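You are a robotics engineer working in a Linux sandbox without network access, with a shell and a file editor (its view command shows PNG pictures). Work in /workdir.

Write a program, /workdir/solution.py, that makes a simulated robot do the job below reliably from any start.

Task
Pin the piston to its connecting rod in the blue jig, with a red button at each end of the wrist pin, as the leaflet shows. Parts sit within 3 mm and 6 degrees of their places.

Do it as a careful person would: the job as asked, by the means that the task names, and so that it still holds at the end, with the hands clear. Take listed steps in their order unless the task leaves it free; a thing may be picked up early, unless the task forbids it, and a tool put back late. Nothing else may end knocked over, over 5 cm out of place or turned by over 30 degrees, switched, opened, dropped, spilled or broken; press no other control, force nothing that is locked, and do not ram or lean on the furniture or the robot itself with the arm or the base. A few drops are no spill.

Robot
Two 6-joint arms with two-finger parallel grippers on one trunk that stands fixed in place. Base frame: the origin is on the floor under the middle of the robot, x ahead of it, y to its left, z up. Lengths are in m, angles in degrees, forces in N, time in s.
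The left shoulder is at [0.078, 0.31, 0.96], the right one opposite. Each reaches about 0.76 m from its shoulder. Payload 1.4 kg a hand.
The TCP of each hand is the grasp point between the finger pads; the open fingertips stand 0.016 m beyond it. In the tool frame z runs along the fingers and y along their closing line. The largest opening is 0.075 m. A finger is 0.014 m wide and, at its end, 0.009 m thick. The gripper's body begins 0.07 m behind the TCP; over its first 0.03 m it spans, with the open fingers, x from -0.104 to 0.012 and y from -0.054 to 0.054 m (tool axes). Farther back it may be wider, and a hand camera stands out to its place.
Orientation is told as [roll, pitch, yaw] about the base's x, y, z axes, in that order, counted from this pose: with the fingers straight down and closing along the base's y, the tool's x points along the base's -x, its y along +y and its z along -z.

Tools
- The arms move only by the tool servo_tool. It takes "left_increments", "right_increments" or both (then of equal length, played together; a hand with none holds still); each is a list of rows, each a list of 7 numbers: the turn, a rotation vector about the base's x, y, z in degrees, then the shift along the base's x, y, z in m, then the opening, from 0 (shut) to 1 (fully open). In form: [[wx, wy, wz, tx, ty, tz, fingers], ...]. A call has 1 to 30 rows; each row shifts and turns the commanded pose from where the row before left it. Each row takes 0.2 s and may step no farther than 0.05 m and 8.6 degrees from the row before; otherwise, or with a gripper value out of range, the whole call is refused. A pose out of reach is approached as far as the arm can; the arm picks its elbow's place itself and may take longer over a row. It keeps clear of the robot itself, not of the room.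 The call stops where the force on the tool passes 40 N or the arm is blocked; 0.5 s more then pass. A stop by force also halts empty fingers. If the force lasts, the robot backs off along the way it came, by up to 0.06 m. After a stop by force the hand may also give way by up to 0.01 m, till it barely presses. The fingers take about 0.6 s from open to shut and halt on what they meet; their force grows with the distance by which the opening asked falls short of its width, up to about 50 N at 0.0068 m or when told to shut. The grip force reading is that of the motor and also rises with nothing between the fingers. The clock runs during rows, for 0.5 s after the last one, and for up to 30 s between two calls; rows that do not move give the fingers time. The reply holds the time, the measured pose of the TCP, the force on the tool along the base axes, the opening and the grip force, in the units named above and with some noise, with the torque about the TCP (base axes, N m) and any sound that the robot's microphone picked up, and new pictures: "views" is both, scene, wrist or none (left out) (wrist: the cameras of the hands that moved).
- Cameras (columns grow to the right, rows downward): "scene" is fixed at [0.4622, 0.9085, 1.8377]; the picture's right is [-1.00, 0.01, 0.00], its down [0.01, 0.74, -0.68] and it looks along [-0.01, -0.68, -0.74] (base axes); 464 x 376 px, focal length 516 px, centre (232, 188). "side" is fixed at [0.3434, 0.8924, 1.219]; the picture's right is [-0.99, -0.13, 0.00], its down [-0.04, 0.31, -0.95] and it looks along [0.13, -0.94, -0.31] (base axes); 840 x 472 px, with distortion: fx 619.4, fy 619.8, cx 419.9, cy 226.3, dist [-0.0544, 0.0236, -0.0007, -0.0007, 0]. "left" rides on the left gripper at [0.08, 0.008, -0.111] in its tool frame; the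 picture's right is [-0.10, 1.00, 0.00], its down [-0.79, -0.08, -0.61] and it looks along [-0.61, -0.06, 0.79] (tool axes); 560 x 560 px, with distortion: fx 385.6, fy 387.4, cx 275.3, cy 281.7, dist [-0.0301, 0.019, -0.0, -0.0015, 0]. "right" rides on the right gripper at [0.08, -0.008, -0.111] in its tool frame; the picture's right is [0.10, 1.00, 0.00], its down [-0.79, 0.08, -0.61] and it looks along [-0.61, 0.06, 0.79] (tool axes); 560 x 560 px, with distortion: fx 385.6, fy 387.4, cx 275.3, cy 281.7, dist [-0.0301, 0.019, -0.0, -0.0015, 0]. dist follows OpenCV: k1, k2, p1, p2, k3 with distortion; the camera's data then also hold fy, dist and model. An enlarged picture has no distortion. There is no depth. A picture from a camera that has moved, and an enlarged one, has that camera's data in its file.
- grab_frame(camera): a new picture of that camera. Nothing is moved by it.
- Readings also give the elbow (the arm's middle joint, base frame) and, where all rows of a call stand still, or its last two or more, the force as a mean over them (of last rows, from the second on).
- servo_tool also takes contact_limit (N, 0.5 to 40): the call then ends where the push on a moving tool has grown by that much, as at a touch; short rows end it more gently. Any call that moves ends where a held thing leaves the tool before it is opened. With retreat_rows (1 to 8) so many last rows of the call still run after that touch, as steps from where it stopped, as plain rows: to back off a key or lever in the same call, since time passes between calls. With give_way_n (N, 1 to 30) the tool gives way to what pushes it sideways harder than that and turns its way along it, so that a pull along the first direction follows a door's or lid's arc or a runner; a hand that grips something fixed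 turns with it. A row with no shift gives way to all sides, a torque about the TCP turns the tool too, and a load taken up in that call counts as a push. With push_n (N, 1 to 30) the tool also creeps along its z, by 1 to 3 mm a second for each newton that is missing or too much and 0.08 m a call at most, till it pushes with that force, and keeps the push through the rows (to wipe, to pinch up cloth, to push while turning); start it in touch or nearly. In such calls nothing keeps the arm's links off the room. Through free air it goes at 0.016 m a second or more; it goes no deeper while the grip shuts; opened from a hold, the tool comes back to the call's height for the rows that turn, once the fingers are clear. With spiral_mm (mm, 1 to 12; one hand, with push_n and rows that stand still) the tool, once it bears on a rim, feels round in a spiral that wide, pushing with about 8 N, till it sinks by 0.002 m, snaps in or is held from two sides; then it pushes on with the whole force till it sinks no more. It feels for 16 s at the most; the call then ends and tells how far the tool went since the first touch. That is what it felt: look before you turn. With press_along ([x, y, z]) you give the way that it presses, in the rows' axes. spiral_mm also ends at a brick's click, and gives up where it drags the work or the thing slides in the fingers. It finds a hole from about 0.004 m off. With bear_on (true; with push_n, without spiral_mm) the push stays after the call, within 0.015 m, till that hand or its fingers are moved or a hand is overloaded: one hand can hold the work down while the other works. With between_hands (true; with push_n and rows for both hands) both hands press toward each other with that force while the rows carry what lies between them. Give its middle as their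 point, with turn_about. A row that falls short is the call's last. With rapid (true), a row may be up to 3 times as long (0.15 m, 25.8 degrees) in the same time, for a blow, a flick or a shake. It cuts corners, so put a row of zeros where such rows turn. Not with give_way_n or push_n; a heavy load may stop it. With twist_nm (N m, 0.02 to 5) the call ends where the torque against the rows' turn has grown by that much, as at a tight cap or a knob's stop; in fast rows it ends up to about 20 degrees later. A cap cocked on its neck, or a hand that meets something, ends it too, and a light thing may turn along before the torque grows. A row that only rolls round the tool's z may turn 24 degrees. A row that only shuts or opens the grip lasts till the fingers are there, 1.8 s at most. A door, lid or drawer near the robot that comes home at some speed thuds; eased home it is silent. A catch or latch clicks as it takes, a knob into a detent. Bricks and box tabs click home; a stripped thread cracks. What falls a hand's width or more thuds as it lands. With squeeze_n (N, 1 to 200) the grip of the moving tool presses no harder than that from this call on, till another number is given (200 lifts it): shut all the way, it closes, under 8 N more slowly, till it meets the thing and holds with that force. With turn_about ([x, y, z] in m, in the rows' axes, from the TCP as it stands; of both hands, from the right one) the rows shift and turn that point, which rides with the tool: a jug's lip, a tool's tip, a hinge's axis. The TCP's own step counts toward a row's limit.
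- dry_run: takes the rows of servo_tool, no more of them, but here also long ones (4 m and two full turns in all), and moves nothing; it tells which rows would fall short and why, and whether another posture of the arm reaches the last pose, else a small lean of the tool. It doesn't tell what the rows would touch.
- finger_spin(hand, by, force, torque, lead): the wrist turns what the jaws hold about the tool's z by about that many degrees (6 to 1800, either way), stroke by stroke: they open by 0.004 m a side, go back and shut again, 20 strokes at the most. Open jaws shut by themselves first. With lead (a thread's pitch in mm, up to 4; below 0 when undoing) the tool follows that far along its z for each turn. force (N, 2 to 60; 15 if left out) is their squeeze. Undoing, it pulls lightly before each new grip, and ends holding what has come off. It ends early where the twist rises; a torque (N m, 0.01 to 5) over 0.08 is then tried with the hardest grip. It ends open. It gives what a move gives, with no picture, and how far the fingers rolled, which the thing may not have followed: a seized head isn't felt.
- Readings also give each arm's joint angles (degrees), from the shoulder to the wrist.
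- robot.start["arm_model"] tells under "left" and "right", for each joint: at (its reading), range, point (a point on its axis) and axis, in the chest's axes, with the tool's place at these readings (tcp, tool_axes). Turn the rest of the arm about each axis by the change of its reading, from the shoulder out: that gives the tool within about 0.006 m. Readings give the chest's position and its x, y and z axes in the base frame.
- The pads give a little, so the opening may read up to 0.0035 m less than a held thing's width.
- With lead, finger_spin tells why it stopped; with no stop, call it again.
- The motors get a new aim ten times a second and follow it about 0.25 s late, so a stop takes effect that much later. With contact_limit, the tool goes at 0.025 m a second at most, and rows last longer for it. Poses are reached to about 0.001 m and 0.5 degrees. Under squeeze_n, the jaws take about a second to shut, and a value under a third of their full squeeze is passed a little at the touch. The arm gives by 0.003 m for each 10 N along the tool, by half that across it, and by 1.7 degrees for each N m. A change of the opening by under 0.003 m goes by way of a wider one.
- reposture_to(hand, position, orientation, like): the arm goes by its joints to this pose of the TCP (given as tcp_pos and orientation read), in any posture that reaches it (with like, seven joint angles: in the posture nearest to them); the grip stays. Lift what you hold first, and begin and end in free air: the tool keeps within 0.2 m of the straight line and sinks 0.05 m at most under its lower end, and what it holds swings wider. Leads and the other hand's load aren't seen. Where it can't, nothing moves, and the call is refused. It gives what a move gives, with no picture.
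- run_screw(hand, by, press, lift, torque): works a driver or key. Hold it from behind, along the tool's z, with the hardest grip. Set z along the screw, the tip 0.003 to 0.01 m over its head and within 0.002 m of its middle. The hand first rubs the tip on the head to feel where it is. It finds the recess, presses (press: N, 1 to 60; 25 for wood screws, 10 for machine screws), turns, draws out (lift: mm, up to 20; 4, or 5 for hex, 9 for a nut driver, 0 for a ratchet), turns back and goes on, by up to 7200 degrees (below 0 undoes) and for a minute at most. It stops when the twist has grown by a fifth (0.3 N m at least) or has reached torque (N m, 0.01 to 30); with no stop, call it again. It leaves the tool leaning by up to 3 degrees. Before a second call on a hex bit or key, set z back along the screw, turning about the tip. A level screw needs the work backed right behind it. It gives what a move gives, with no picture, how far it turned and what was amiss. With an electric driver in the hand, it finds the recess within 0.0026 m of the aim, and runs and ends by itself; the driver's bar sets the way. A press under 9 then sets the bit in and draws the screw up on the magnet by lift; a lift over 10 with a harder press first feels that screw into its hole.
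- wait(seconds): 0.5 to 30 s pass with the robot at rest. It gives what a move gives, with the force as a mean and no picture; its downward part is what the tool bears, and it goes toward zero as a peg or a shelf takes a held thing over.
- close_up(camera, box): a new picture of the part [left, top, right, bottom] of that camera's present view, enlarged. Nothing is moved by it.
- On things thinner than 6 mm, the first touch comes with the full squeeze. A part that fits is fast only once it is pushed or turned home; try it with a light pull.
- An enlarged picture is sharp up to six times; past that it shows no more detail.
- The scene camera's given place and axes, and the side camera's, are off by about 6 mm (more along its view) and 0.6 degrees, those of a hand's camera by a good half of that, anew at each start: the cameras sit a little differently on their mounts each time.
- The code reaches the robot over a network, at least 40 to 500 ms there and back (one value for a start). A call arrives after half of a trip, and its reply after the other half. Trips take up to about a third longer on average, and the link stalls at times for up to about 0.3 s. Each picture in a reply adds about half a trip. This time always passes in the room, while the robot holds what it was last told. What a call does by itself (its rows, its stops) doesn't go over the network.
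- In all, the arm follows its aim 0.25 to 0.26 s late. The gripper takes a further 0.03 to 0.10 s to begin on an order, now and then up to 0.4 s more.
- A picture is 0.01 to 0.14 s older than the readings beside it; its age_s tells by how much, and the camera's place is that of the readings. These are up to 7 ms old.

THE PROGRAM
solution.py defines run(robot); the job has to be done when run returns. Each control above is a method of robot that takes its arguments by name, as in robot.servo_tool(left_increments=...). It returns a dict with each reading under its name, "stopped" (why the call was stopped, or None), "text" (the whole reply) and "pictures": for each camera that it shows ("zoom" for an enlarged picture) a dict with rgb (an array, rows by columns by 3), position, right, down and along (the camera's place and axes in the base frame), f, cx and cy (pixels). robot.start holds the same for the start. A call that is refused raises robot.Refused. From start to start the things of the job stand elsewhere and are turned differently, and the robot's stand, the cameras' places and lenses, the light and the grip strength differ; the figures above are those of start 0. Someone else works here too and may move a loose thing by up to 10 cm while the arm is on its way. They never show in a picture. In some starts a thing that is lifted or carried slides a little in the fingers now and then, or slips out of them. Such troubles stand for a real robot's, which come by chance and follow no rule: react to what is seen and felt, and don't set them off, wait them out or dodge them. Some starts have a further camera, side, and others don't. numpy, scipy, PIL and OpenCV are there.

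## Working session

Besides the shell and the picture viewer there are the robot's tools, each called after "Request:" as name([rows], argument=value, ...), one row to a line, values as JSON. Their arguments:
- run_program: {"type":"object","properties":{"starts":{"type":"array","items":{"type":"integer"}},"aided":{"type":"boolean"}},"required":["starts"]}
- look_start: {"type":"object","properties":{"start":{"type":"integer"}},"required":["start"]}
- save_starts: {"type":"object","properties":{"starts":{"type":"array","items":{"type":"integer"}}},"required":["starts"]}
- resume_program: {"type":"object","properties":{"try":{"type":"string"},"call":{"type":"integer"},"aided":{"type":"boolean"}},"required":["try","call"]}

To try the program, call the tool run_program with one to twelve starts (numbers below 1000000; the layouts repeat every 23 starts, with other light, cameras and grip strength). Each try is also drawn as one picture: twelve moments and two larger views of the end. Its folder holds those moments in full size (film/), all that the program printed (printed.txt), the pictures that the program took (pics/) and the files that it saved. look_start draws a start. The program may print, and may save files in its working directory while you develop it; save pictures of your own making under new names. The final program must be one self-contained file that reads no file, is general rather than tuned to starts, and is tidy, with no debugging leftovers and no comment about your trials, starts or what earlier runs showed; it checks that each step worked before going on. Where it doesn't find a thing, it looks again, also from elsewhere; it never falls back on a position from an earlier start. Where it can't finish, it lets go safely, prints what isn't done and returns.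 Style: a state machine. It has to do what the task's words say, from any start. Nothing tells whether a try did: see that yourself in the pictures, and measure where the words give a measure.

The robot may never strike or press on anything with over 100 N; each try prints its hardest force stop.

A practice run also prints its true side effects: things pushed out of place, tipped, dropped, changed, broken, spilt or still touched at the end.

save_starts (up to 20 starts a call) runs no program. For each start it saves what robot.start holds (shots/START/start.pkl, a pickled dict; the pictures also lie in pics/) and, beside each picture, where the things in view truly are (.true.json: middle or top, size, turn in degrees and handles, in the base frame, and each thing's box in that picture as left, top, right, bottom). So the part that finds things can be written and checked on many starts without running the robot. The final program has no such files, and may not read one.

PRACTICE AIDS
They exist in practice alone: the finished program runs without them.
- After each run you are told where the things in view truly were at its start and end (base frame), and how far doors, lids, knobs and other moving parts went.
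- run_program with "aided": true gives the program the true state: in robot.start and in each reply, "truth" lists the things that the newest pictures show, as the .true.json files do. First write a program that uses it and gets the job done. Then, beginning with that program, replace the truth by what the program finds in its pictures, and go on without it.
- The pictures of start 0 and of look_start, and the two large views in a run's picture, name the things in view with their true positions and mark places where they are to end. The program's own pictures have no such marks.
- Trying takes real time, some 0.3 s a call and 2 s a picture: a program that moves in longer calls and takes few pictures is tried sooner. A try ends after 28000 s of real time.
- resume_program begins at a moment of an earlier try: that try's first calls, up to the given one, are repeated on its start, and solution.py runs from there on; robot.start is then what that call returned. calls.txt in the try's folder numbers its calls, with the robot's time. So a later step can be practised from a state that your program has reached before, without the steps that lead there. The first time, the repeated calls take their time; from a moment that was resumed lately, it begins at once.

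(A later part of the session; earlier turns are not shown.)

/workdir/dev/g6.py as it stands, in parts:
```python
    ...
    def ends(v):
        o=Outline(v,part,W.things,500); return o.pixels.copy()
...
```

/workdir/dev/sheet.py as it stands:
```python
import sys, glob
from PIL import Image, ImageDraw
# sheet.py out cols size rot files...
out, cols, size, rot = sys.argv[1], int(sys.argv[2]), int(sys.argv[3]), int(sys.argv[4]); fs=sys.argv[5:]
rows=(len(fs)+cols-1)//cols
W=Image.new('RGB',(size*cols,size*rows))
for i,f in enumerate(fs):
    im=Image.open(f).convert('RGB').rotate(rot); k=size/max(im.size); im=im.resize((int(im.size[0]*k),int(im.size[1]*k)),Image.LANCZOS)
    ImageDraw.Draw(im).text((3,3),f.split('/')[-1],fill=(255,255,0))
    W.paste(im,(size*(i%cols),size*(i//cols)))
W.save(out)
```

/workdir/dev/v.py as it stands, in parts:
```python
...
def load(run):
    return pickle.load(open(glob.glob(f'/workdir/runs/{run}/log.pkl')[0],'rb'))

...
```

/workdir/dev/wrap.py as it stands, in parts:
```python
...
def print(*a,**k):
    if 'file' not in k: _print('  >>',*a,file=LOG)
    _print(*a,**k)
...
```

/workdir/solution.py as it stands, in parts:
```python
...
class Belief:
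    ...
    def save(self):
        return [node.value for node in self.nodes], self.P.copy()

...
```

Request:
run_program(starts=[400,401,402,403,404,405,406,407,408,409,410,411])

```text
start 400: the program ran to its end; ended at 1950 s after 490 calls; force stops 0; side effects: none; picture: runs/056_start400/film.png
truly, at the start (base frame, m): red pin button middle [0.372, 0.046, 0.739], turned -178.0 degrees; forged piston middle [0.403, 0.24, 0.78], turned -165.0 degrees; bushed connecting rod middle [0.484, -0.242, 0.742], turned -53.0 degrees; steel wrist pin middle [0.377, -0.034, 0.761], turned 110.0 degrees; red pin button middle [0.51, -0.085, 0.739], turned 10.0 degrees; scrap tray middle [0.475, 0.38, 0.744], turned -90.0 degrees
truly, at the end (base frame, m): red pin button middle [0.422, -0.042, 0.739], turned 175.0 degrees; forged piston middle [0.614, 0.034, 0.795], turned -90.0 degrees; bushed connecting rod middle [0.614, -0.058, 0.794], turned -90.0 degrees; steel wrist pin middle [0.095, 0.192, 0.057], turned 85.0 degrees; red pin button middle [0.614, 0.025, 0.754], turned 45.0 degrees; scrap tray middle [0.475, 0.38, 0.744], turned -90.0 degrees
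Setback: the button has moved.
Setback: the left arm was stopped: stopped in row 28 (left hand): the held thing left the tool; the commanded pose is now the measured one.
Setback: no pin was found.
Setback: no pin was found.
Setback: no pin was found.
Setback: no pin was found.
Setback: no pin was found.
Setback: no pin was found.
Setback: no pin was found.
Setback: no pin was found.
Setback: no pin was found.
Not done: the pin through piston and rod; the second button on the pin.

start 401: the program ran to its end; ended at 931 s after 293 calls; force stops 0; side effects: none; picture: runs/056_start401/film.png
truly, at the start (base frame, m): red pin button middle [0.317, 0.068, 0.739], turned 22.0 degrees; forged piston middle [0.379, 0.307, 0.759], turned 53.0 degrees; bushed connecting rod middle [0.479, -0.334, 0.742], turned -128.0 degrees; steel wrist pin middle [0.32, -0.094, 0.761], turned -40.0 degrees; red pin button middle [0.366, -0.125, 0.739], turned -169.0 degrees; scrap tray middle [0.44, 0.434, 0.744], turned -102.0 degrees
truly, at the end (base frame, m): red pin button middle [0.566, 0.025, 0.754], turned 55.0 degrees; forged piston middle [0.566, 0.033, 0.795], turned -90.0 degrees; bushed connecting rod middle [0.565, -0.058, 0.794], turned -90.0 degrees; steel wrist pin middle [0.565, 0.024, 0.795], turned 62.0 degrees; red pin button middle [0.565, 0.024, 0.835], turned -128.0 degrees; scrap tray middle [0.44, 0.434, 0.744], turned -102.0 degrees; black cover nut middle [0.542, 0.527, 0.827], turned -90.0 degrees; rusty gear middle [0.575, 0.42, 0.764], turned -90.0 degrees; gear carton middle [0.575, 0.42, 0.74], turned -90.0 degrees
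The piston is pinned to its rod, with a button at each end.

start 402: the program ran to its end; ended at 1140 s after 351 calls; force stops 0; side effects: none; picture: runs/056_start402/film.png
truly, at the start (base frame, m): red pin button middle [0.325, 0.107, 0.739], turned -152.0 degrees; forged piston middle [0.309, 0.369, 0.781], turned 38.0 degrees; bushed connecting rod middle [0.303, -0.223, 0.742], turned 82.0 degrees; steel wrist pin middle [0.273, 0.07, 0.761], turned 78.0 degrees; red pin button middle [0.395, -0.11, 0.739], turned 170.0 degrees; scrap tray middle [0.377, 0.438, 0.744], turned -92.0 degrees
truly, at the end (base frame, m): red pin button middle [0.514, 0.075, 0.754], turned 165.0 degrees; forged piston middle [0.514, 0.083, 0.795], turned -91.0 degrees; bushed connecting rod middle [0.514, -0.007, 0.794], turned -90.0 degrees; steel wrist pin middle [0.514, 0.075, 0.795], turned 163.0 degrees; red pin button middle [0.514, 0.075, 0.835], turned 137.0 degrees; scrap tray middle [0.377, 0.438, 0.744], turned -92.0 degrees; black cover nut middle [0.457, 0.577, 0.827], turned -90.0 degrees; black cover nut middle [0.492, 0.577, 0.827], turned -90.0 degrees; rusty gear middle [0.525, 0.47, 0.764], turned -90.0 degrees; gear carton middle [0.525, 0.47, 0.74], turned -90.0 degrees; gold pump cover middle [0.475, 0.62, 0.814], turned -90.0 degrees; blue gear housing middle [0.475, 0.62, 0.792], turned -90.0 degrees; black cover nut middle [0.475, 0.666, 0.827], turned -90.0 degrees
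Setback: the right arm was stopped: stopped in row 9 (right hand): the held thing left the tool; the commanded pose is now the measured one.
The piston is pinned to its rod, with a button at each end.

start 403: the program ran to its end; ended at 926 s after 294 calls; force stops 0; side effects: none; picture: runs/056_start403/film.png
truly, at the start (base frame, m): red pin button middle [0.362, 0.197, 0.739], turned -117.0 degrees; forged piston middle [0.586, 0.22, 0.781], turned 82.0 degrees; bushed connecting rod middle [0.369, -0.124, 0.742], turned -24.0 degrees; steel wrist pin middle [0.359, 0.039, 0.761], turned -90.0 degrees; red pin button middle [0.448, -0.004, 0.739], turned 125.0 degrees; scrap tray middle [0.425, 0.48, 0.744], turned -90.0 degrees; rusty gear middle [0.575, 0.52, 0.764], turned -90.0 degrees
truly, at the end (base frame, m): red pin button middle [0.564, 0.125, 0.754], turned -46.0 degrees; forged piston middle [0.564, 0.133, 0.795], turned -91.0 degrees; bushed connecting rod middle [0.564, 0.042, 0.794], turned -90.0 degrees; steel wrist pin middle [0.565, 0.124, 0.795], turned -1.0 degrees; red pin button middle [0.564, 0.124, 0.835], turned 154.0 degrees; scrap tray middle [0.425, 0.48, 0.744], turned -90.0 degrees
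The piston is pinned to its rod, with a button at each end.

start 404: the program ran to its end; ended at 1447 s after 452 calls; force stops 0; side effects: none; picture: runs/056_start404/film.png
truly, at the start (base frame, m): red pin button middle [0.291, 0.034, 0.739], turned -58.0 degrees; forged piston middle [0.485, 0.189, 0.759], turned 174.0 degrees; bushed connecting rod middle [0.439, -0.256, 0.742], turned 135.0 degrees; steel wrist pin middle [0.436, 0.004, 0.761], turned -46.0 degrees; red pin button middle [0.435, -0.082, 0.739], turned 154.0 degrees; scrap tray middle [0.375, 0.38, 0.744], turned -90.0 degrees; piston leaflet middle [0.738, -0.124, 0.863], turned -91.0 degrees
truly, at the end (base frame, m): red pin button middle [0.514, 0.025, 0.835], turned 28.0 degrees; forged piston middle [0.514, 0.033, 0.795], turned -90.0 degrees; bushed connecting rod middle [0.515, -0.058, 0.794], turned -89.0 degrees; steel wrist pin middle [0.514, 0.025, 0.795], turned 0.0 degrees; red pin button middle [0.514, 0.025, 0.754], turned 156.0 degrees; scrap tray middle [0.368, 0.404, 0.744], turned -80.0 degrees; black cover nut middle [0.457, 0.527, 0.827], turned -90.0 degrees; black cover nut middle [0.492, 0.527, 0.827], turned -90.0 degrees; rusty gear middle [0.525, 0.42, 0.764], turned -90.0 degrees; gold pump cover middle [0.475, 0.57, 0.814], turned -90.0 degrees; blue gear housing middle [0.475, 0.57, 0.792], turned -90.0 degrees; gear carton middle [0.525, 0.42, 0.74], turned -90.0 degrees; black cover nut middle [0.475, 0.616, 0.827], turned -90.0 degrees
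Setback: the left arm was stopped: stopped in row 30 (left hand): the held thing left the tool; the commanded pose is now the measured one.
Setback: the pin is stuck.
The piston is pinned to its rod, with a button at each end.

start 405: the program ran to its end; ended at 1017 s after 280 calls; force stops 0; side effects: none; picture: runs/056_start405/film.png
truly, at the start (base frame, m): red pin button middle [0.362, 0.16, 0.739], turned 82.0 degrees; forged piston middle [0.441, 0.351, 0.78], turned -41.0 degrees; bushed connecting rod middle [0.492, -0.105, 0.742], turned -79.0 degrees; steel wrist pin middle [0.38, 0.074, 0.761], turned -164.0 degrees; red pin button middle [0.464, 0.086, 0.747], turned 100.0 degrees
truly, at the end (base frame, m): red pin button middle [0.614, 0.125, 0.835], turned 128.0 degrees; forged piston middle [0.614, 0.134, 0.795], turned -90.0 degrees; bushed connecting rod middle [0.614, 0.043, 0.794], turned -90.0 degrees; steel wrist pin middle [0.614, 0.126, 0.795], turned -112.0 degrees; red pin button middle [0.614, 0.125, 0.754], turned 143.0 degrees; scrap tray middle [0.475, 0.48, 0.744], turned -90.0 degrees
Setback: the button has moved.
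The piston is pinned to its rod, with a button at each end.

start 406: the program ran to its end; ended at 1056 s after 312 calls; force stops 0; side effects: none; picture: runs/056_start406/film.png
truly, at the start (base frame, m): red pin button middle [0.35, 0.094, 0.739], turned -11.0 degrees; forged piston middle [0.414, 0.244, 0.78], turned 141.0 degrees; bushed connecting rod middle [0.381, -0.204, 0.742], turned -136.0 degrees; steel wrist pin middle [0.334, 0.038, 0.761], turned 32.0 degrees; red pin button middle [0.457, -0.062, 0.739], turned -163.0 degrees; scrap tray middle [0.425, 0.38, 0.744], turned -90.0 degrees; rusty gear middle [0.575, 0.42, 0.764], turned -90.0 degrees
truly, at the end (base frame, m): red pin button middle [0.564, 0.025, 0.754], turned 0.0 degrees; forged piston middle [0.564, 0.033, 0.795], turned -90.0 degrees; bushed connecting rod middle [0.564, -0.058, 0.794], turned -90.0 degrees; steel wrist pin middle [0.564, 0.025, 0.795], turned 118.0 degrees; red pin button middle [0.564, 0.025, 0.835], turned 163.0 degrees; scrap tray middle [0.425, 0.38, 0.744], turned -90.0 degrees; black cover nut middle [0.507, 0.527, 0.827], turned -90.0 degrees; black cover nut middle [0.542, 0.527, 0.827], turned -90.0 degrees; gold pump cover middle [0.525, 0.571, 0.814], turned -90.0 degrees; rusty gear middle [0.575, 0.42, 0.764], turned -90.0 degrees; blue gear housing middle [0.525, 0.571, 0.792], turned -90.0 degrees; gear carton middle [0.575, 0.42, 0.74], turned -90.0 degrees; black cover nut middle [0.525, 0.616, 0.827], turned -90.0 degrees
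Setback: the button has moved.
The piston is pinned to its rod, with a button at each end.

start 407: the program ran to its end; ended at 1206 s after 350 calls; force stops 0; side effects: none; picture: runs/056_start407/film.png
truly, at the start (base frame, m): red pin button middle [0.462, 0.146, 0.741], turned -3.0 degrees; forged piston middle [0.465, 0.209, 0.791], turned -90.0 degrees; bushed connecting rod middle [0.521, -0.314, 0.742], turned -24.0 degrees; steel wrist pin middle [0.483, 0.057, 0.769], turned -37.0 degrees; red pin button middle [0.456, -0.151, 0.739], turned 69.0 degrees; scrap tray middle [0.475, 0.43, 0.744], turned -90.0 degrees; black cover nut middle [0.557, 0.577, 0.827], turned -90.0 degrees; black cover nut middle [0.592, 0.577, 0.827], turned -90.0 degrees; gold pump cover middle [0.575, 0.62, 0.814], turned -90.0 degrees; blue gear housing middle [0.575, 0.62, 0.792], turned -90.0 degrees; rusty gear middle [0.625, 0.47, 0.764], turned -90.0 degrees
truly, at the end (base frame, m): red pin button middle [0.614, 0.076, 0.835], turned 40.0 degrees; forged piston middle [0.614, 0.084, 0.795], turned -91.0 degrees; bushed connecting rod middle [0.614, -0.008, 0.794], turned -90.0 degrees; steel wrist pin middle [0.614, 0.075, 0.795], turned 67.0 degrees; red pin button middle [0.614, 0.075, 0.754], turned 90.0 degrees; scrap tray middle [0.475, 0.43, 0.744], turned -90.0 degrees; black cover nut middle [0.557, 0.577, 0.827], turned -90.0 degrees
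The piston is pinned to its rod, with a button at each end.

start 408: the program ran to its end; ended at 943 s after 286 calls; force stops 0; side effects: none; picture: runs/056_start408/film.png
truly, at the start (base frame, m): red pin button middle [0.344, 0.153, 0.739], turned -122.0 degrees; forged piston middle [0.39, 0.343, 0.78], turned -18.0 degrees; bushed connecting rod middle [0.371, -0.086, 0.742], turned -76.0 degrees; steel wrist pin middle [0.322, 0.096, 0.761], turned -127.0 degrees; red pin button middle [0.472, 0.046, 0.739], turned -10.0 degrees; scrap tray middle [0.425, 0.48, 0.744], turned -90.0 degrees; rusty gear middle [0.575, 0.52, 0.764], turned -90.0 degrees
truly, at the end (base frame, m): red pin button middle [0.565, 0.126, 0.754], turned -158.0 degrees; forged piston middle [0.565, 0.134, 0.795], turned -91.0 degrees; bushed connecting rod middle [0.565, 0.044, 0.794], turned -90.0 degrees; steel wrist pin middle [0.565, 0.126, 0.795], turned -49.0 degrees; red pin button middle [0.565, 0.126, 0.835], turned -31.0 degrees; scrap tray middle [0.425, 0.48, 0.744], turned -90.0 degrees; black cover nut middle [0.507, 0.627, 0.827], turned -90.0 degrees
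The piston is pinned to its rod, with a button at each end.

start 409: the program ran to its end; ended at 959 s after 309 calls; force stops 0; side effects: none; picture: runs/056_start409/film.png
truly, at the start (base frame, m): red pin button middle [0.34, 0.17, 0.739], turned -168.0 degrees; forged piston middle [0.442, 0.219, 0.79], turned -130.0 degrees; bushed connecting rod middle [0.41, -0.077, 0.742], turned -154.0 degrees; steel wrist pin middle [0.32, 0.114, 0.761], turned -27.0 degrees; red pin button middle [0.42, 0.084, 0.747], turned 91.0 degrees; scrap tray middle [0.425, 0.48, 0.744], turned -90.0 degrees; rusty gear middle [0.575, 0.52, 0.764], turned -90.0 degrees; gear carton middle [0.575, 0.52, 0.74], turned -90.0 degrees
truly, at the end (base frame, m): red pin button middle [0.564, 0.125, 0.754], turned -144.0 degrees; forged piston middle [0.564, 0.134, 0.795], turned -90.0 degrees; bushed connecting rod middle [0.564, 0.043, 0.794], turned -90.0 degrees; steel wrist pin middle [0.564, 0.125, 0.795], turned 22.0 degrees; red pin button middle [0.564, 0.126, 0.835], turned 174.0 degrees; scrap tray middle [0.425, 0.48, 0.744], turned -90.0 degrees; black cover nut middle [0.507, 0.627, 0.827], turned -90.0 degrees
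The piston is pinned to its rod, with a button at each end.

start 410: the program ran to its end; ended at 1065 s after 302 calls; force stops 0; side effects: none; picture: runs/056_start410/film.png
truly, at the start (base frame, m): red pin button middle [0.302, -0.028, 0.739], turned -106.0 degrees; forged piston middle [0.379, 0.22, 0.759], turned -143.0 degrees; bushed connecting rod middle [0.394, -0.337, 0.742], turned 0.0 degrees; steel wrist pin middle [0.439, 0.028, 0.761], turned -97.0 degrees; red pin button middle [0.383, -0.155, 0.739], turned -80.0 degrees; scrap tray middle [0.375, 0.331, 0.744], turned -90.0 degrees; rusty gear middle [0.525, 0.37, 0.764], turned -90.0 degrees; piston leaflet middle [0.715, -0.001, 0.863], turned -87.0 degrees
truly, at the end (base frame, m): red pin button middle [0.515, -0.025, 0.754], turned -120.0 degrees; forged piston middle [0.515, -0.017, 0.795], turned -91.0 degrees; bushed connecting rod middle [0.515, -0.108, 0.794], turned -90.0 degrees; steel wrist pin middle [0.515, -0.026, 0.795], turned 20.0 degrees; red pin button middle [0.515, -0.026, 0.835], turned 15.0 degrees; scrap tray middle [0.375, 0.331, 0.744], turned -90.0 degrees; black cover nut middle [0.457, 0.477, 0.827], turned -90.0 degrees; gold pump cover middle [0.475, 0.52, 0.814], turned -90.0 degrees; blue gear housing middle [0.475, 0.52, 0.792], turned -90.0 degrees; rusty gear middle [0.525, 0.37, 0.764], turned -90.0 degrees; gear carton middle [0.525, 0.37, 0.74], turned -90.0 degrees
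The piston is pinned to its rod, with a button at each end.

start 411: the program ran to its end; ended at 1083 s after 331 calls; force stops 0; side effects: none; picture: runs/056_start411/film.png
truly, at the start (base frame, m): red pin button middle [0.429, 0.256, 0.743], turned 50.0 degrees; forged piston middle [0.389, 0.387, 0.78], turned -177.0 degrees; bushed connecting rod middle [0.509, -0.183, 0.742], turned 139.0 degrees; steel wrist pin middle [0.393, 0.165, 0.761], turned -64.0 degrees; red pin button middle [0.375, 0.099, 0.739], turned -51.0 degrees; scrap tray middle [0.475, 0.53, 0.744], turned -90.0 degrees
truly, at the end (base frame, m): red pin button middle [0.615, 0.174, 0.835], turned 120.0 degrees; forged piston middle [0.615, 0.183, 0.795], turned -90.0 degrees; bushed connecting rod middle [0.615, 0.092, 0.794], turned -90.0 degrees; steel wrist pin middle [0.615, 0.174, 0.795], turned -8.0 degrees; red pin button middle [0.615, 0.174, 0.754], turned -68.0 degrees; scrap tray middle [0.475, 0.53, 0.744], turned -90.0 degrees
The piston is pinned to its rod, with a button at each end.
```

View /workdir/runs/056_start400/film.png

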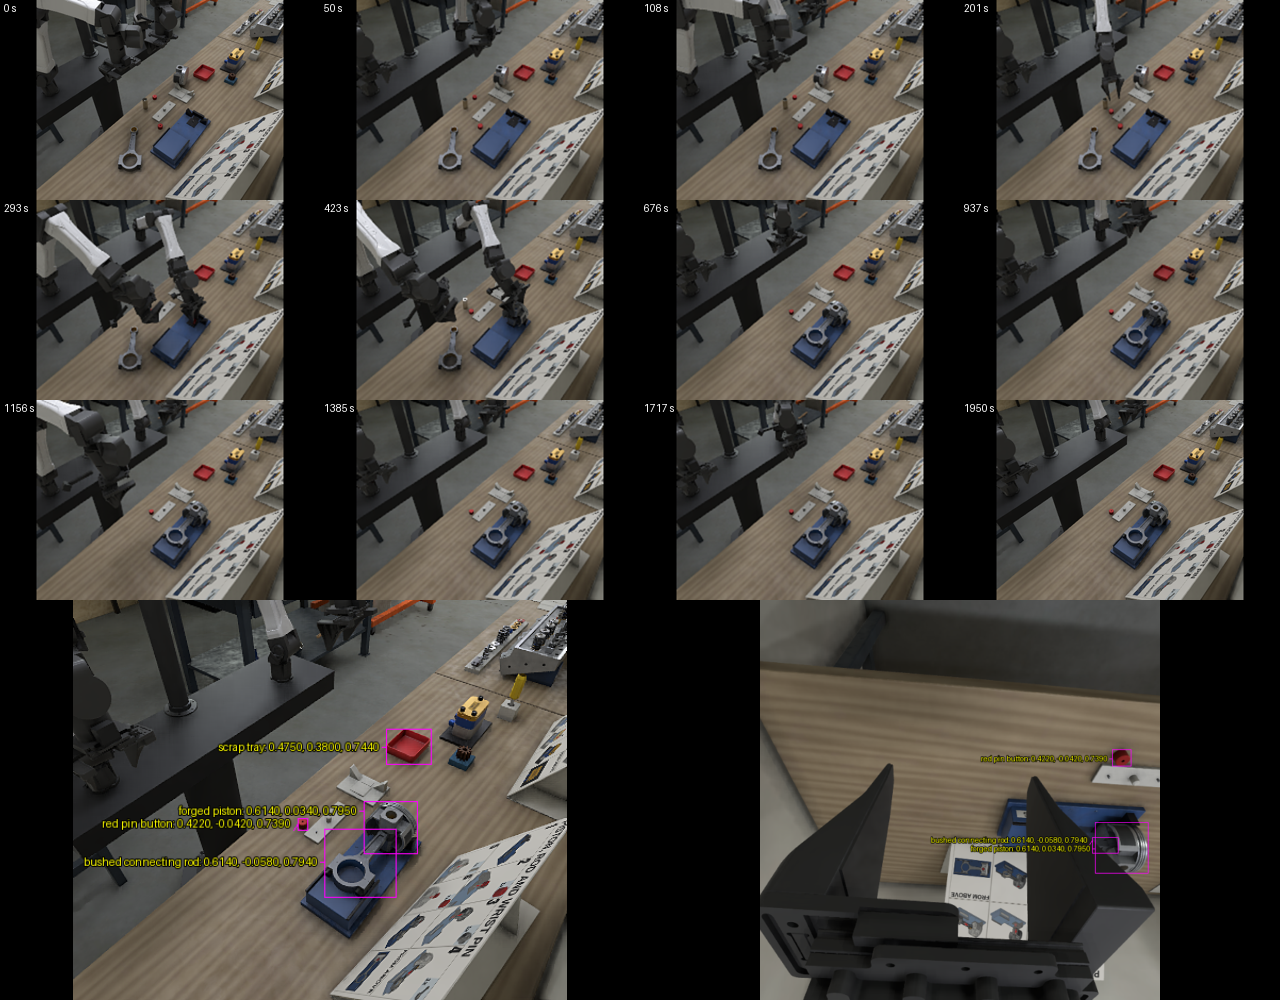

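View /workdir/runs/056_start404/film.png

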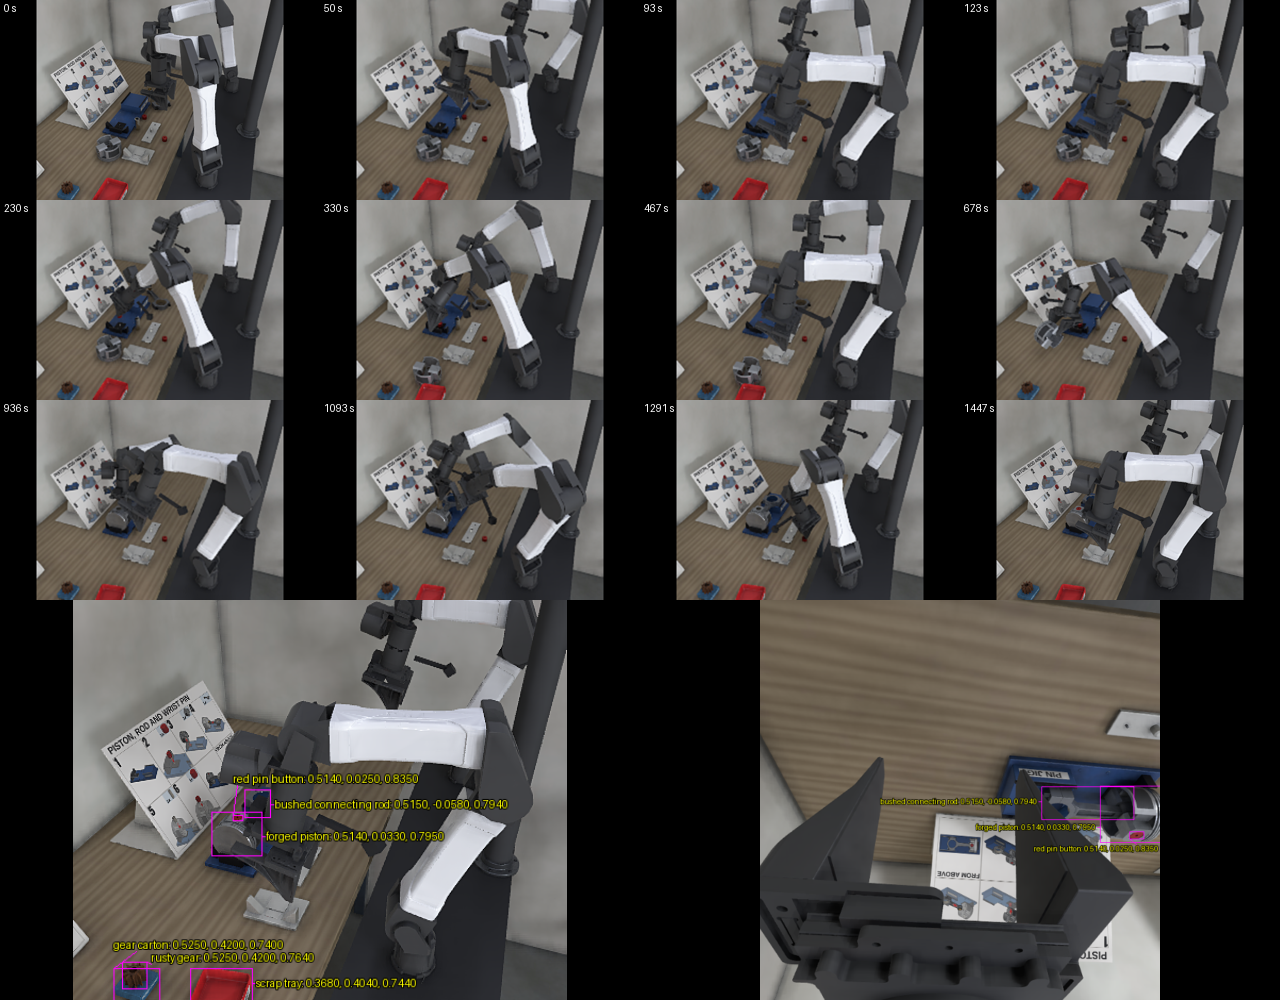

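```bash
cd /workdir; ls runs/056_start400 runs/056_start400/film; ls runs/056_start400/pics | wc -l; grep -n -iE "left the tool|stopped|thud" runs/056_start400/calls.txt runs/056_start404/calls.txt | cut -c1-300; head -5 runs/056_start400/calls.txt | cut -c1-300
```

```text
runs/056_start400:
calls.txt
film
film.png
pics
printed.txt
solution.py

runs/056_start400/film:
00_0s.png
01_50s.png
02_108s.png
03_201s.png
04_293s.png
05_423s.png
06_676s.png
07_937s.png
08_1156s.png
09_1385s.png
10_1717s.png
11_1950s.png
346
1 3.7 s servo_tool
2 10.3 s servo_tool
3 14.0 s servo_tool
4 20.6 s servo_tool
5 22.1 s servo_tool
```

```bash
cd /workdir && awk '$2>560 && $2<690' runs/056_start400/calls.txt | tr '\n' ';'; echo; ls runs/056_start400/pics | tr '\n' ' ' | cut -c1-6000
```

```text
172 561.9 s servo_tool;173 562.0 s close_up;174 562.1 s close_up;175 572.0 s servo_tool;176 578.5 s servo_tool;177 582.6 s servo_tool;178 589.2 s servo_tool;179 589.3 s grab_frame;180 590.8 s servo_tool;181 597.4 s servo_tool;182 597.5 s grab_frame;183 602.8 s servo_tool;184 602.9 s grab_frame;185 605.6 s servo_tool;186 612.1 s servo_tool;187 613.7 s wait;188 616.0 s servo_tool;189 618.6 s servo_tool;190 625.2 s servo_tool;191 631.8 s servo_tool;192 636.3 s servo_tool;193 643.0 s servo_tool;194 643.0 s grab_frame;195 646.9 s servo_tool;196 653.5 s servo_tool;197 653.6 s grab_frame;198 654.7 s servo_tool;199 661.3 s servo_tool;200 667.9 s servo_tool;201 668.1 s grab_frame;202 669.7 s servo_tool;203 676.3 s servo_tool;204 676.4 s grab_frame;205 680.6 s servo_tool;206 687.2 s servo_tool;207 687.3 s grab_frame;
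000_left.json 000_left.png 000_right.json 000_right.png 000_scene.json 000_scene.png 000_side.json 000_side.png 010_left.json 010_left.png 015_left.json 015_left.png 021_left.json 021_left.png 025_left.json 025_left.png 029_left.json 029_left.png 035_right.json 035_right.png 040_right.json 040_right.png 046_right.json 046_right.png 050_right.json 050_right.png 054_right.json 054_right.png 061_left.json 061_left.png 066_left.json 066_left.png 070_left.json 070_left.png 072_left.json 072_left.png 076_left.json 076_left.png 083_left.json 083_left.png 084_right.json 084_right.png 085_zoom.json 085_zoom.png 086_zoom.json 086_zoom.png 089_zoom.json 089_zoom.png 090_zoom.json 090_zoom.png 093_zoom.json 093_zoom.png 094_zoom.json 094_zoom.png 096_zoom.json 096_zoom.png 097_zoom.json 097_zoom.png 099_zoom.json 099_zoom.png 100_zoom.json 100_zoom.png 103_zoom.json 103_zoom.png 104_zoom.json 104_zoom.png 108_zoom.json 108_zoom.png 109_zoom.json 109_zoom.png 114_left.json 114_left.png 118_left.json 118_left.png 120_left.json 120_left.png 122_left.json 122_left.png 127_left.json 127_left.png 134_left.json 134_left.png 135_right.json 135_right.png 136_zoom.json 136_zoom.png 137_zoom.json 137_zoom.png 140_zoom.json 140_zoom.png 141_zoom.json 141_zoom.png 143_zoom.json 143_zoom.png 144_zoom.json 144_zoom.png 146_zoom.json 146_zoom.png 147_zoom.json 147_zoom.png 149_zoom.json 149_zoom.png 150_zoom.json 150_zoom.png 155_zoom.json 155_zoom.png 156_zoom.json 156_zoom.png 158_right.json 158_right.png 160_right.json 160_right.png 163_right.json 163_right.png 166_right.json 166_right.png 177_left.json 177_left.png 178_right.json 178_right.png 179_zoom.json 179_zoom.png 180_zoom.json 180_zoom.png 182_zoom.json 182_zoom.png 183_zoom.json 183_zoom.png 185_zoom.json 185_zoom.png 186_zoom.json 186_zoom.png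 188_zoom.json 188_zoom.png 189_zoom.json 189_zoom.png 191_zoom.json 191_zoom.png 192_zoom.json 192_zoom.png 195_zoom.json 195_zoom.png 196_zoom.json 196_zoom.png 198_zoom.json 198_zoom.png 199_zoom.json 199_zoom.png 201_zoom.json 201_zoom.png 202_zoom.json 202_zoom.png 204_zoom.json 204_zoom.png 205_zoom.json 205_zoom.png 209_zoom.json 209_zoom.png 210_zoom.json 210_zoom.png 216_left.json 216_left.png 219_left.json 219_left.png 222_left.json 222_left.png 233_left.json 233_left.png 236_left.json 236_left.png 240_left.json 240_left.png 244_left.json 244_left.png 247_left.json 247_left.png 251_right.json 251_right.png 255_right.json 255_right.png 259_right.json 259_right.png 262_right.json 262_right.png 265_right.json 265_right.png 270_left.json 270_left.png 274_left.json 274_left.png 278_left.json 278_left.png 281_left.json 281_left.png 284_left.json 284_left.png 289_right.json 289_right.png 292_right.json 292_right.png 296_right.json 296_right.png 299_right.json 299_right.png 303_right.json 303_right.png 308_left.json 308_left.png 311_left.json 311_left.png 314_left.json 314_left.png 317_left.json 317_left.png 321_left.json 321_left.png 325_right.json 325_right.png 328_right.json 328_right.png 331_right.json 331_right.png 334_right.json 334_right.png 338_right.json 338_right.png 342_left.json 342_left.png 346_left.json 346_left.png 350_left.json 350_left.png 353_left.json 353_left.png 356_left.json 356_left.png 360_right.json 360_right.png 364_right.json 364_right.png 368_right.json 368_right.png 371_right.json 371_right.png 374_right.json 374_right.png 379_left.json 379_left.png 382_left.json 382_left.png 385_left.json 385_left.png 388_left.json 388_left.png 391_left.json 391_left.png 396_right.json 396_right.png 399_right.json 399_right.png 403_right.json 403_right.png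 406_right.json 406_right.png 409_right.json 409_right.png 414_left.json 414_left.png 417_left.json 417_left.png 421_left.json 421_left.png 424_left.json 424_left.png 427_left.json 427_left.png 431_right.json 431_right.png 435_right.json 435_right.png 439_right.json 439_right.png 442_right.json 442_right.png 445_right.json 445_right.png 450_left.json 450_left.png 453_left.json 453_left.png 456_left.json 456_left.png 459_left.json 459_left.png 462_left.json 462_left.png 466_right.json 466_right.png 469_right.json 469_right.png 473_right.json 473_right.png 476_right.json 476_right.png 479_right.json 479_right.png 483_left.json 483_left.png 486_left.json 486_left.png 491_left.json 491_left.png 494_left.json 494_left.png 497_left.json 497_left.png 501_right.json 501_right.png 504_right.json 504_right.png 508_right.json 508_right.png 511_right.json 511_right.png 514_right.json 514_right.png 519_left.json 519_left.png 522_left.json 522_left.png 525_left.json 525_left.png 528_left.json 528_left.png 531_left.json 531_left.png 535_right.json 535_right.png 538_right.json 538_right.png 541_right.json 541_right.png 545_right.json 545_right.png 548_right.json 548_right.png 
```

```bash
cd /workdir && cat src/60_plan.py
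```

```text
# ---------------------------------------------------------------- grips and routes

MAKESHIFT = 12  # the cost of a grip that is good only for getting a part out of an awkward place


class Grip:
    """The hand's pose in a thing's frame, and the thing's width between the fingers (mm)."""

    def __init__(self, T, width, cost=0.0):
        self.T, self.width, self.cost = T, width, cost
        self.opening = min(round(width + (16 if cost < MAKESHIFT else 10)), FULL_OPENING)


def pinch(contact, closing, pointing, depth, width, cost):
    """The grip whose fingertips reach depth beyond a point midway between the pads."""
    return Grip(pose((contact + (depth - 16) * pointing) * MM, np.c_[np.cross(closing, pointing), closing, pointing]), width, cost)


def fan(contact, closing, depth, width, slants, cost=0.0, up=Z):
    """Grips from above, slanted about the closing line, with the hand either way round."""
    return [pinch(np.array(contact), g * closing, turn(closing, a) @ -up, depth, width, cost + (a / 60) ** 2)
            for a in slants for g in (1, -1)]


def plug_grips(lowest, length):
    """Grips on a round part that leave it free below the level lowest, and shallow ones for when it lies against something."""
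    grips = fan((0, 0, 0), Z, 5, length, [0], MAKESHIFT, X) + fan((0, 0, 0), Y, 5, 23.3, [0], MAKESHIFT, X)
    for a in (0, 15, 25, 35, 45, 55, 65, 75, 90):
        s, c = np.sin(np.radians(a)), np.cos(np.radians(a))
        depth = np.clip(7 * c / max(s, 0.1), 6, 12)
        grips += fan((0, 0, lowest + depth * c + 7 * s), Y, depth, 23.3, [a])
    return grips


def slants(most):
    return np.arange(-most, most + 1, 10)


def encloses(kind, grip):
    """Whether the hand fits round the thing."""
    balls = hand_balls(round(grip.width + 5))
    return (kind.shape.distance(apply(grip.T, balls[:, :3])) > balls[:, 3] - 0.5 * MM).all()


GRIPS = {BUTTON: plug_grips(-1.5, 18), PIN: plug_grips(11, 63),
         PISTON: fan((-9.5, 0, 26), X, 12, 57.4, slants(60)) + fan((2, 0, 43), Y, 7, 38.2, range(-40, 71, 10), 4)
         + fan((-8.6, 47, 0), X, 8, 59.1, (-20, 0, 20), MAKESHIFT, Y) + fan((12, 0, 31.5), Z, 7, 36.7, (-20, 0, 20), MAKESHIFT, X),
         ROD: fan((90, 0, 2), Y, 8, 24.7, slants(50)) + fan((70, 0, 2), Y, 8, 23, slants(50), MAKESHIFT)
         + [grip for g in (1, -1) for grip in fan((149.2, -42 * g, 4.5), X, 7, 49.6, g * np.array([0, 10, 20, 30, 35, 40, 50]), 3)]}
LYING = [(turn(Y, 90), yaws(180, 30), 4)]
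PARKING = {BUTTON: [(FLAT, [0], 0), (turn(Y, 15), yaws(360, 45), 2)] + LYING, PIN: [(FLAT, [0], 0)] + LYING,
           PISTON: [(turn(X, roll), yaws(360, 30), roll > 0) for roll in (0, 65, 90, 115)] + [(turn(Y, -90), yaws(180, 30), 1)],
           ROD: [(FLAT, yaws(360, 20), 0)]}
HOVER = 0.05


def nearest(kind, T, goal):
    """The pose that looks the same as goal and is turned least from T."""
    if len(kind.twins) > 2:
        return pose(goal[:3, 3], swing(T[:3, 2], np.sign(T[:3, 2] @ goal[:3, 2]) * goal[:3, 2]) @ T[:3, :3])
    return max(goal @ kind.twins, key=lambda twin: np.trace(twin.T[:3, :3] @ T[:3, :3]))


def backed(T, distance):
    """A hand's pose drawn back and up."""
    return moved(T, distance * unit(Z - T[:3, 2]))


def overlap(balls, others):
    """The least distance between two sets of balls."""
    return (cdist(balls[:, :3], others[:, :3]) - balls[:, 3:] - others[:, 3]).min()


class Planner:
    """Chooses grips, places to change grip, places to look from and ways between them."""

    def __init__(self, world):
        self.world = world

    def clearance(self, balls, skip=()):
        """How far the balls stay from the table and from what stands on it."""
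        points, radii = balls[:, :3], balls[:, 3]
        least = (np.minimum(points[:, 2] - TABLE + 0.002, self.world.ground.distance(points)) - radii).min()
        for thing in self.world.things:
            near = np.linalg.norm(points - apply(thing.T, thing.shape.middle), axis=1) - radii < thing.shape.radius + min(least, 0.04)
            if near.any() and thing not in skip:
                least = min(least, (thing.distance(points[near]) - radii[near]).min())
        return least

    def bulk(self, arm, q):
        """Balls on the arm and on what it holds."""
        if arm.held is None:
            return arm.balls(q)
        corners = arm.held.shape.corners
        corners = apply(arm.pose_at(q) @ arm.held.value, corners[::1 + len(corners) // 70])
        return np.vstack([np.c_[corners, np.zeros(len(corners))], arm.balls(q)])

    # ------------------------------------------------------------ from grip to grip

    def parking(self, thing):
        """Poses on bare table in which the thing could be put down, with their costs; what can roll is kept from the front edge."""
        kind, ground = thing.kind, self.world.ground
        free = ground.bare & ground.open & ~ground.footprints([t for t in self.world.things if t is not thing])
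        room = ndimage.distance_transform_edt(np.pad(free, 1))[1:-1, 1:-1] * CELL
        cells, spots = lattice(*REGION, CELL, TABLE), []
        ease = np.minimum(room.ravel() - min(kind.shape.radius, 0.06), 0.06) - 0.1 * abs(cells[:, 0] - 0.42) - 0.03 * abs(cells[:, 1])
        ease[(room.ravel() < min(kind.shape.radius, 0.045) + 0.02) | (cells[:, 0] > 0.66)] = -np.inf
        while len(spots) < 14 and ease.max() > -np.inf:
            spots.append(cells[ease.argmax()])
            ease[np.linalg.norm(cells - spots[-1], axis=1) < 0.07] = -np.inf
        stops, corners = [], kind.shape.corners[::1 + len(kind.shape.corners) // 60]
        edge = REGION[0, 0] + CELL * ground.open.any(1).argmax()
        for spot, (rest, turns, cost) in itertools.product(spots, PARKING[kind]):
            for yaw in turns:
                R = turn(Z, yaw) @ rest
                T = pose(spot - R @ kind.shape.middle * [1, 1, 0] + kind.height(R) * Z, R)
                margin = ground.read(room, apply(T, corners)).min()
                if margin > 0.018:
                    stops.append((T, cost + 60 * max(0.05 - margin, 0) + 8 * (kind is not ROD) * ramp(spot[0] - edge, 0.18, 0.06)))
        return stops

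    def cramp(self, arm, thing, T, width, shifts):
        """The cost of having the hand at T and at some shifts from it, for want of room."""
        q, margins = arm.solve(np.array([backed(T, d) for d in (HOVER, 0.02, 0.01)] + [moved(T, shift) for shift in shifts]))
        if margins.min() < 2:
            return np.inf
        least = min(self.clearance(arm.balls(joints, width), [thing]) - spare for joints, spare in zip(q, [0.008, 0.003, 0, 0, 0]))
        brushing = 0 if least > -0.002 else 60 if least > -0.005 else np.inf  # a last resort
        return brushing + 6 * ramp(least, 0.008, -0.002) ** 2 + 6 * ramp(margins[3], 14, 2) ** 2

    def route(self, thing, goal, entry, shunned=()):
        """The easiest legs (arm, grip, pose taken at, pose left at) that bring a thing to its goal.

        It comes in from the shift entry. If an arm holds it, the first leg keeps that grip."""
        arms, kind, grips = self.world.arms, thing.kind, [grip for grip in GRIPS[thing.kind] if encloses(thing.kind, grip)]
        holder = next((arm for arm in arms if arm.held is thing), None)
        if holder:
            grips.append(Grip(inv(thing.value), holder.width, thing.grip.cost))
        poses, fees = (np.array(column) for column in zip((thing.T, 0), (goal, 0), *self.parking(thing)))
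        hands = kind.twins @ np.array([grip.T for grip in grips])[:, None]
        margins = np.array([[arm.solve(T @ hands)[1] for arm in arms] for T in poses])
        slope = (poses[:, None, None, 2] * hands[..., 2]).sum(-1)
        prices = np.array([[grip.cost] for grip in grips])
        costs = 4 * ramp(margins, 20, 3) ** 2 + prices + fees[:, None, None, None]
        costs[1] += 20 * (prices >= MAKESHIFT)
        costs[(margins < 3) | (slope[:, None] > -0.3)] = np.inf
        if kind is ROD:  # its eye is hard to watch for a camera that looks along it from behind, or past an arm that reaches across
            across = np.array([(arm.chain.points[0] - goal[:3, 3]) @ goal[:3, 0] < 0 for arm in arms])
            costs[1] += 15 * (hands[..., 0, 2] < -0.57) + 10 * across[:, None, None]
            by_the_shank = np.array([[grip.width < 35] for grip in grips])
            costs[1] += by_the_shank * np.where(slope[1] < -0.97, 16, 8)  # this is less steady, most of all from straight above
        checked = np.zeros(costs.shape, bool)
        if holder:
            costs[:, :, -1] += np.where(np.array(arms) == holder, 0, np.inf)[:, None]
            costs[0], checked[0] = np.inf, True
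            costs[0, arms.index(holder), -1, 0] = 0
        for arm, T in shunned:
            costs[0, arms.index(arm)] += 4 * (np.abs(thing.T @ hands - T).max((2, 3)) < 0.2)
        best = costs.min(3).reshape(len(poses), -1)
        for _ in range(3000):
            legs = self.cheapest(best, bool(holder))
            visits = [(stop, *divmod(hold, len(grips))) for start, end, hold in legs for stop in (start, end)]
            visits = [(*visit, costs[visit].argmin()) for visit in visits]
            fresh = [visit for visit in visits if not checked[visit]]
            if not fresh:
                return [(arms[a], grips[g], poses[i] @ kind.twins[k], poses[j] @ kind.twins[m])
                        for (i, a, g, k), (j, _, _, m) in zip(visits[::2], visits[1::2])]
            for visit in fresh:
                stop, a, g, k = visit
                width, shifts = (grips[g].width + 10, [entry, 0 * Z]) if stop == 1 else (grips[g].opening, [0 * Z])
                T = poses[stop] @ hands[g, k]
                q = arms[a].solve(T)[0]
                sag = arms[a].sag(q, arms[a].give(q, kind.weight * Z, apply(inv(hands[g, k]), kind.balance)))
                costs[visit] += self.cramp(arms[a], thing, T, width, shifts) + 6 * ramp(sag, 0.048, 0.064) ** 2
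                checked[visit], best[stop, a * len(grips) + g] = True, costs[stop, a, g].min()
        raise Setback(f'no way was found to bring the {kind.name} to its place')

    @staticmethod
    def cheapest(costs, held):
        """Legs (from stop, to stop, hold) from stop 0 to stop 1, given the cost of each hold at each stop."""
        reached, history, totals = np.r_[0, np.full(len(costs) - 1, np.inf)], [], []
        for _ in range(5):
            taking = reached[:, None] + costs
            leaving = taking.min(0) + costs + 6
            history.append((taking, leaving))
            reached = leaving.min(1)
            totals.append(reached[1])
            reached[:2] = np.inf
            if min(totals) < reached.min(initial=np.inf) + 6:
                break
        if min(totals) == np.inf:
            raise Setback('no grip that is within reach leads to the jig')
        legs, end = [], 1
        for taking, leaving in history[np.argmin(totals)::-1]:
            hold = leaving[end].argmin()
            legs.insert(0, (taking[:, hold].argmin(), end, hold))
            end = legs[0][0]
        return legs

    # ------------------------------------------------------------ from place to place

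    def way(self, arm, goal):
        """Joint positions that lead to goal, and by how much they fall short of the room wanted."""
        other, ends, options = self.world.other(arm), np.array([arm.q, goal]), [[goal]]
        poses = [arm.pose_at(q) for q in ends]
        tucked = arm.solve(stance(arm, *REST))[0] * [0, 1, 1, 1, 1, 0]
        for rise in (0.03, 0.07, 0.12, 0.18):
            top = max(T[2, 3] for T in poses) + rise - 0.03
            raised, margins = arm.solve(np.array([moved(T, np.clip(top - T[2, 3], rise / 2, 0.16) * Z) for T in poses]))
            first, last = np.where(margins[:, None] > 2, raised, ends)
            options += [[first, last, goal], [first, *(tucked + q * [1, 0, 0, 0, 0, 0] for q in ends), last, goal]]
        blocker, outcomes = self.bulk(other, other.q), []

        def room(q):
            balls = self.bulk(arm, q)
            balls[-2:, 3] -= 0.02  # next to the shoulder the arm's place is well known
            return min(self.clearance(balls, [arm.held]), overlap(balls, blocker) - 0.035)

        spare = np.array([room(arm.q), max(room(goal), 0)])
        for stations in sorted(options, key=len):
            least = lack = (0.01 if arm.held else 0.005) * (len(stations) > 3)  # the detour is a last resort
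            stations = np.array([arm.q, *stations])
            path = np.vstack([np.linspace(a, b, 2 + int(abs(b - a).max() / 0.06))[1:] for a, b in zip(stations, stations[1:])])
            for q in path:
                wanted = min(0.028, *(spare - 0.003 + 0.06 * abs(q - ends).max(1)))
                lack = max(lack, wanted - room(q))
                if lack > min([0.05] + [o[1] for o in outcomes]):
                    break
            outcomes.append((list(stations[1:]), lack))
            if lack <= max(least, 0.001):
                break
        return min(outcomes, key=lambda outcome: outcome[1])

    def lookout(self, arm, points, busy, shunned, best_dip):
        """Joint positions from which the arm's camera sees the points well, beside the other arm's busy positions."""
        other, focus = self.world.other(arm), points.mean(0)
        blockers = [self.bulk(other, q) for q in busy]
        screens = [Node(pose(), Balls(other.balls(q)[-62:])) for q in busy] + [Node(other.pose_at(q), other.hand.shape) for q in busy]
        screens += [thing for thing in self.world.things if thing is not other.held]
        spots = np.array(list(itertools.product(yaws(360, 15), (22, 32, 44, 58), (0.24, 0.29, 0.36, 0.45, 0.55))))
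        sights = np.array([turn(Z, course) @ turn(Y, dip) @ X for course, dip, _ in spots])
        poses = np.array([tool((0, 0, 0), course, dip - 70) for course, dip, _ in spots])
        eyes = focus - sights * spots[:, 2:]
        poses[:, :3, 3] = eyes - poses[:, :3, :3] @ arm.camera.value[:3, 3]
        joints, margins = arm.solve(poses)
        costs = 4 * spots[:, 2] + abs(spots[:, 1] - best_dip) / 80 + ramp(margins, 15, 4) + 0.15 * abs(joints - arm.q).max(1)
        costs[margins < 4] = np.inf
        for eye in [apply(other.pose_at(busy[-1]), other.camera.value[:3, 3]), *shunned]:
            likeness = sights @ unit(focus - eye)
            costs += 2.5 * likeness ** 2 + 1.5 * (likeness > 0.92)
        best, choice = np.inf, None
        for i in np.argsort(costs):
            if costs[i] >= best:
                break
            balls = arm.balls(joints[i], FULL_OPENING)
            if self.clearance(balls) > 0.03 and min(overlap(balls, blocker) for blocker in blockers) > 0.09:
                line = np.linspace(eyes[i], focus, 12)[:-2]
                hidden = np.any([screen.hides(points, eyes[i], 0.0) for screen in screens], 0).mean()
                cost = costs[i] + 3 * hidden + 3 * (self.world.ground.distance(line).min() < 0.005)
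                if cost < best:
                    best, choice = cost, joints[i]
        return choice
```

```bash
cd /workdir && R=runs/056_start400/pics; python3 dev/sheet.py pics/a.png 3 460 0 $R/216_left.png $R/219_left.png $R/222_left.png $R/233_left.png $R/236_left.png $R/240_left.png; for k in 216 219 222; do python3 -c "
import json;d=json.load(open('$R/${k}_left.json'));print({k:v for k,v in d.items() if k in('position','along','t')})"; done
```

```text
{'position': [0.487, 0.0906, 0.8515], 'along': [-0.6669, -0.7365, -0.1136]}
{'position': [0.4742, 0.0753, 0.8267], 'along': [-0.6669, -0.7332, -0.1327]}
{'position': [0.472, 0.0729, 0.8108], 'along': [-0.6687, -0.7308, -0.1371]}
```

View /workdir/pics/a.png

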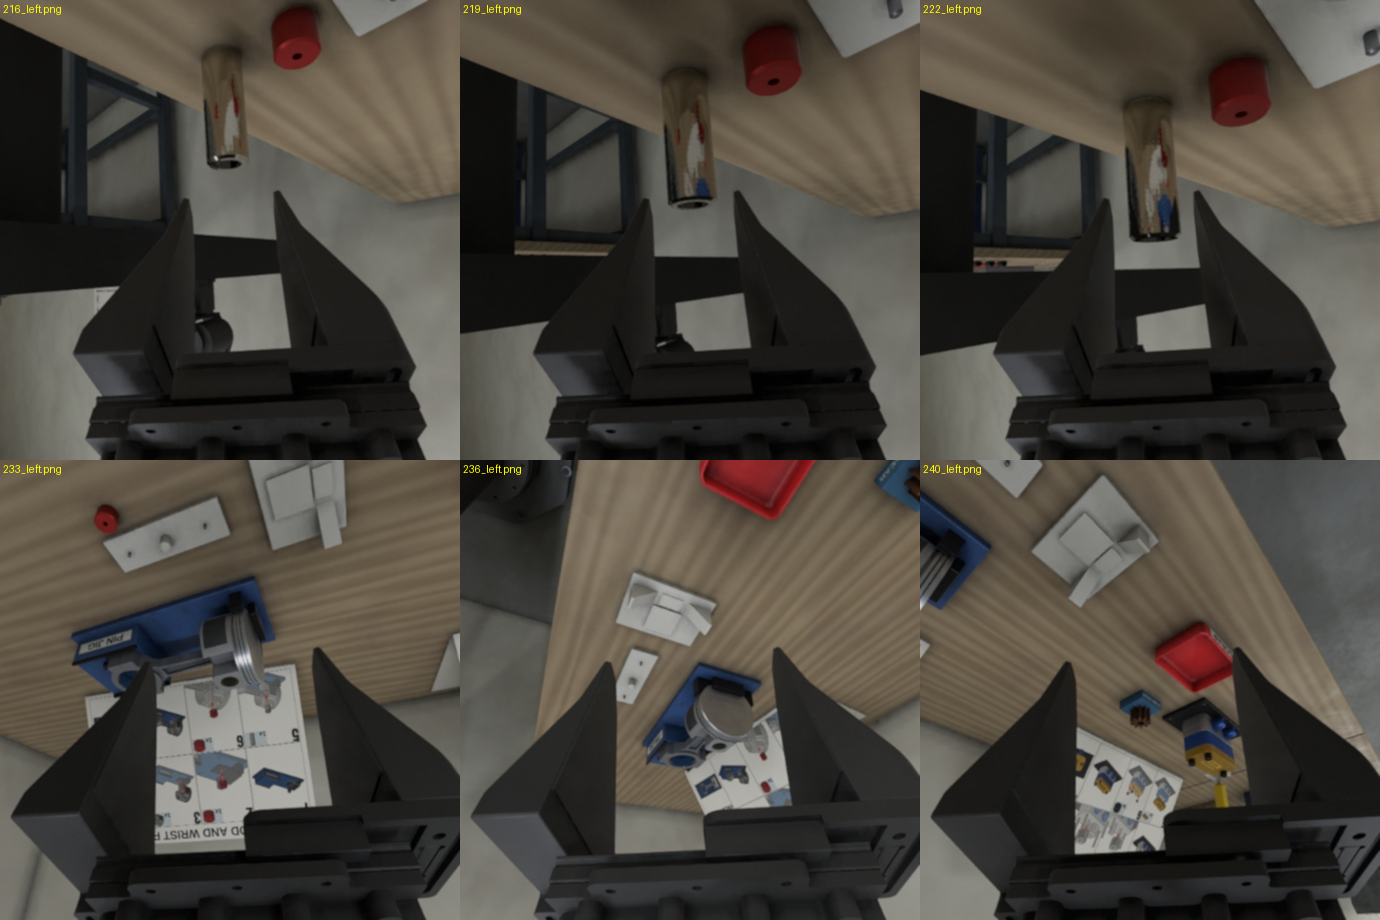

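```bash
cd /workdir && cmp solution.py runs/056_start411/solution.py && echo same file; python3 - <<'E'
from PIL import Image, ImageDraw
S=range(401,412); W=500
sheet=Image.new('RGB',(4*W,3*400))
for i,s in enumerate(S):
    im=Image.open(f'runs/056_start{s}/film.png').convert('RGB').crop((72,600,568,1000))
    ImageDraw.Draw(im).text((4,4),str(s),fill=(255,255,0))
    sheet.paste(im,(i%4*W,i//4*400))
sheet.save('pics/ends.png')
E
```

```text
same file
```

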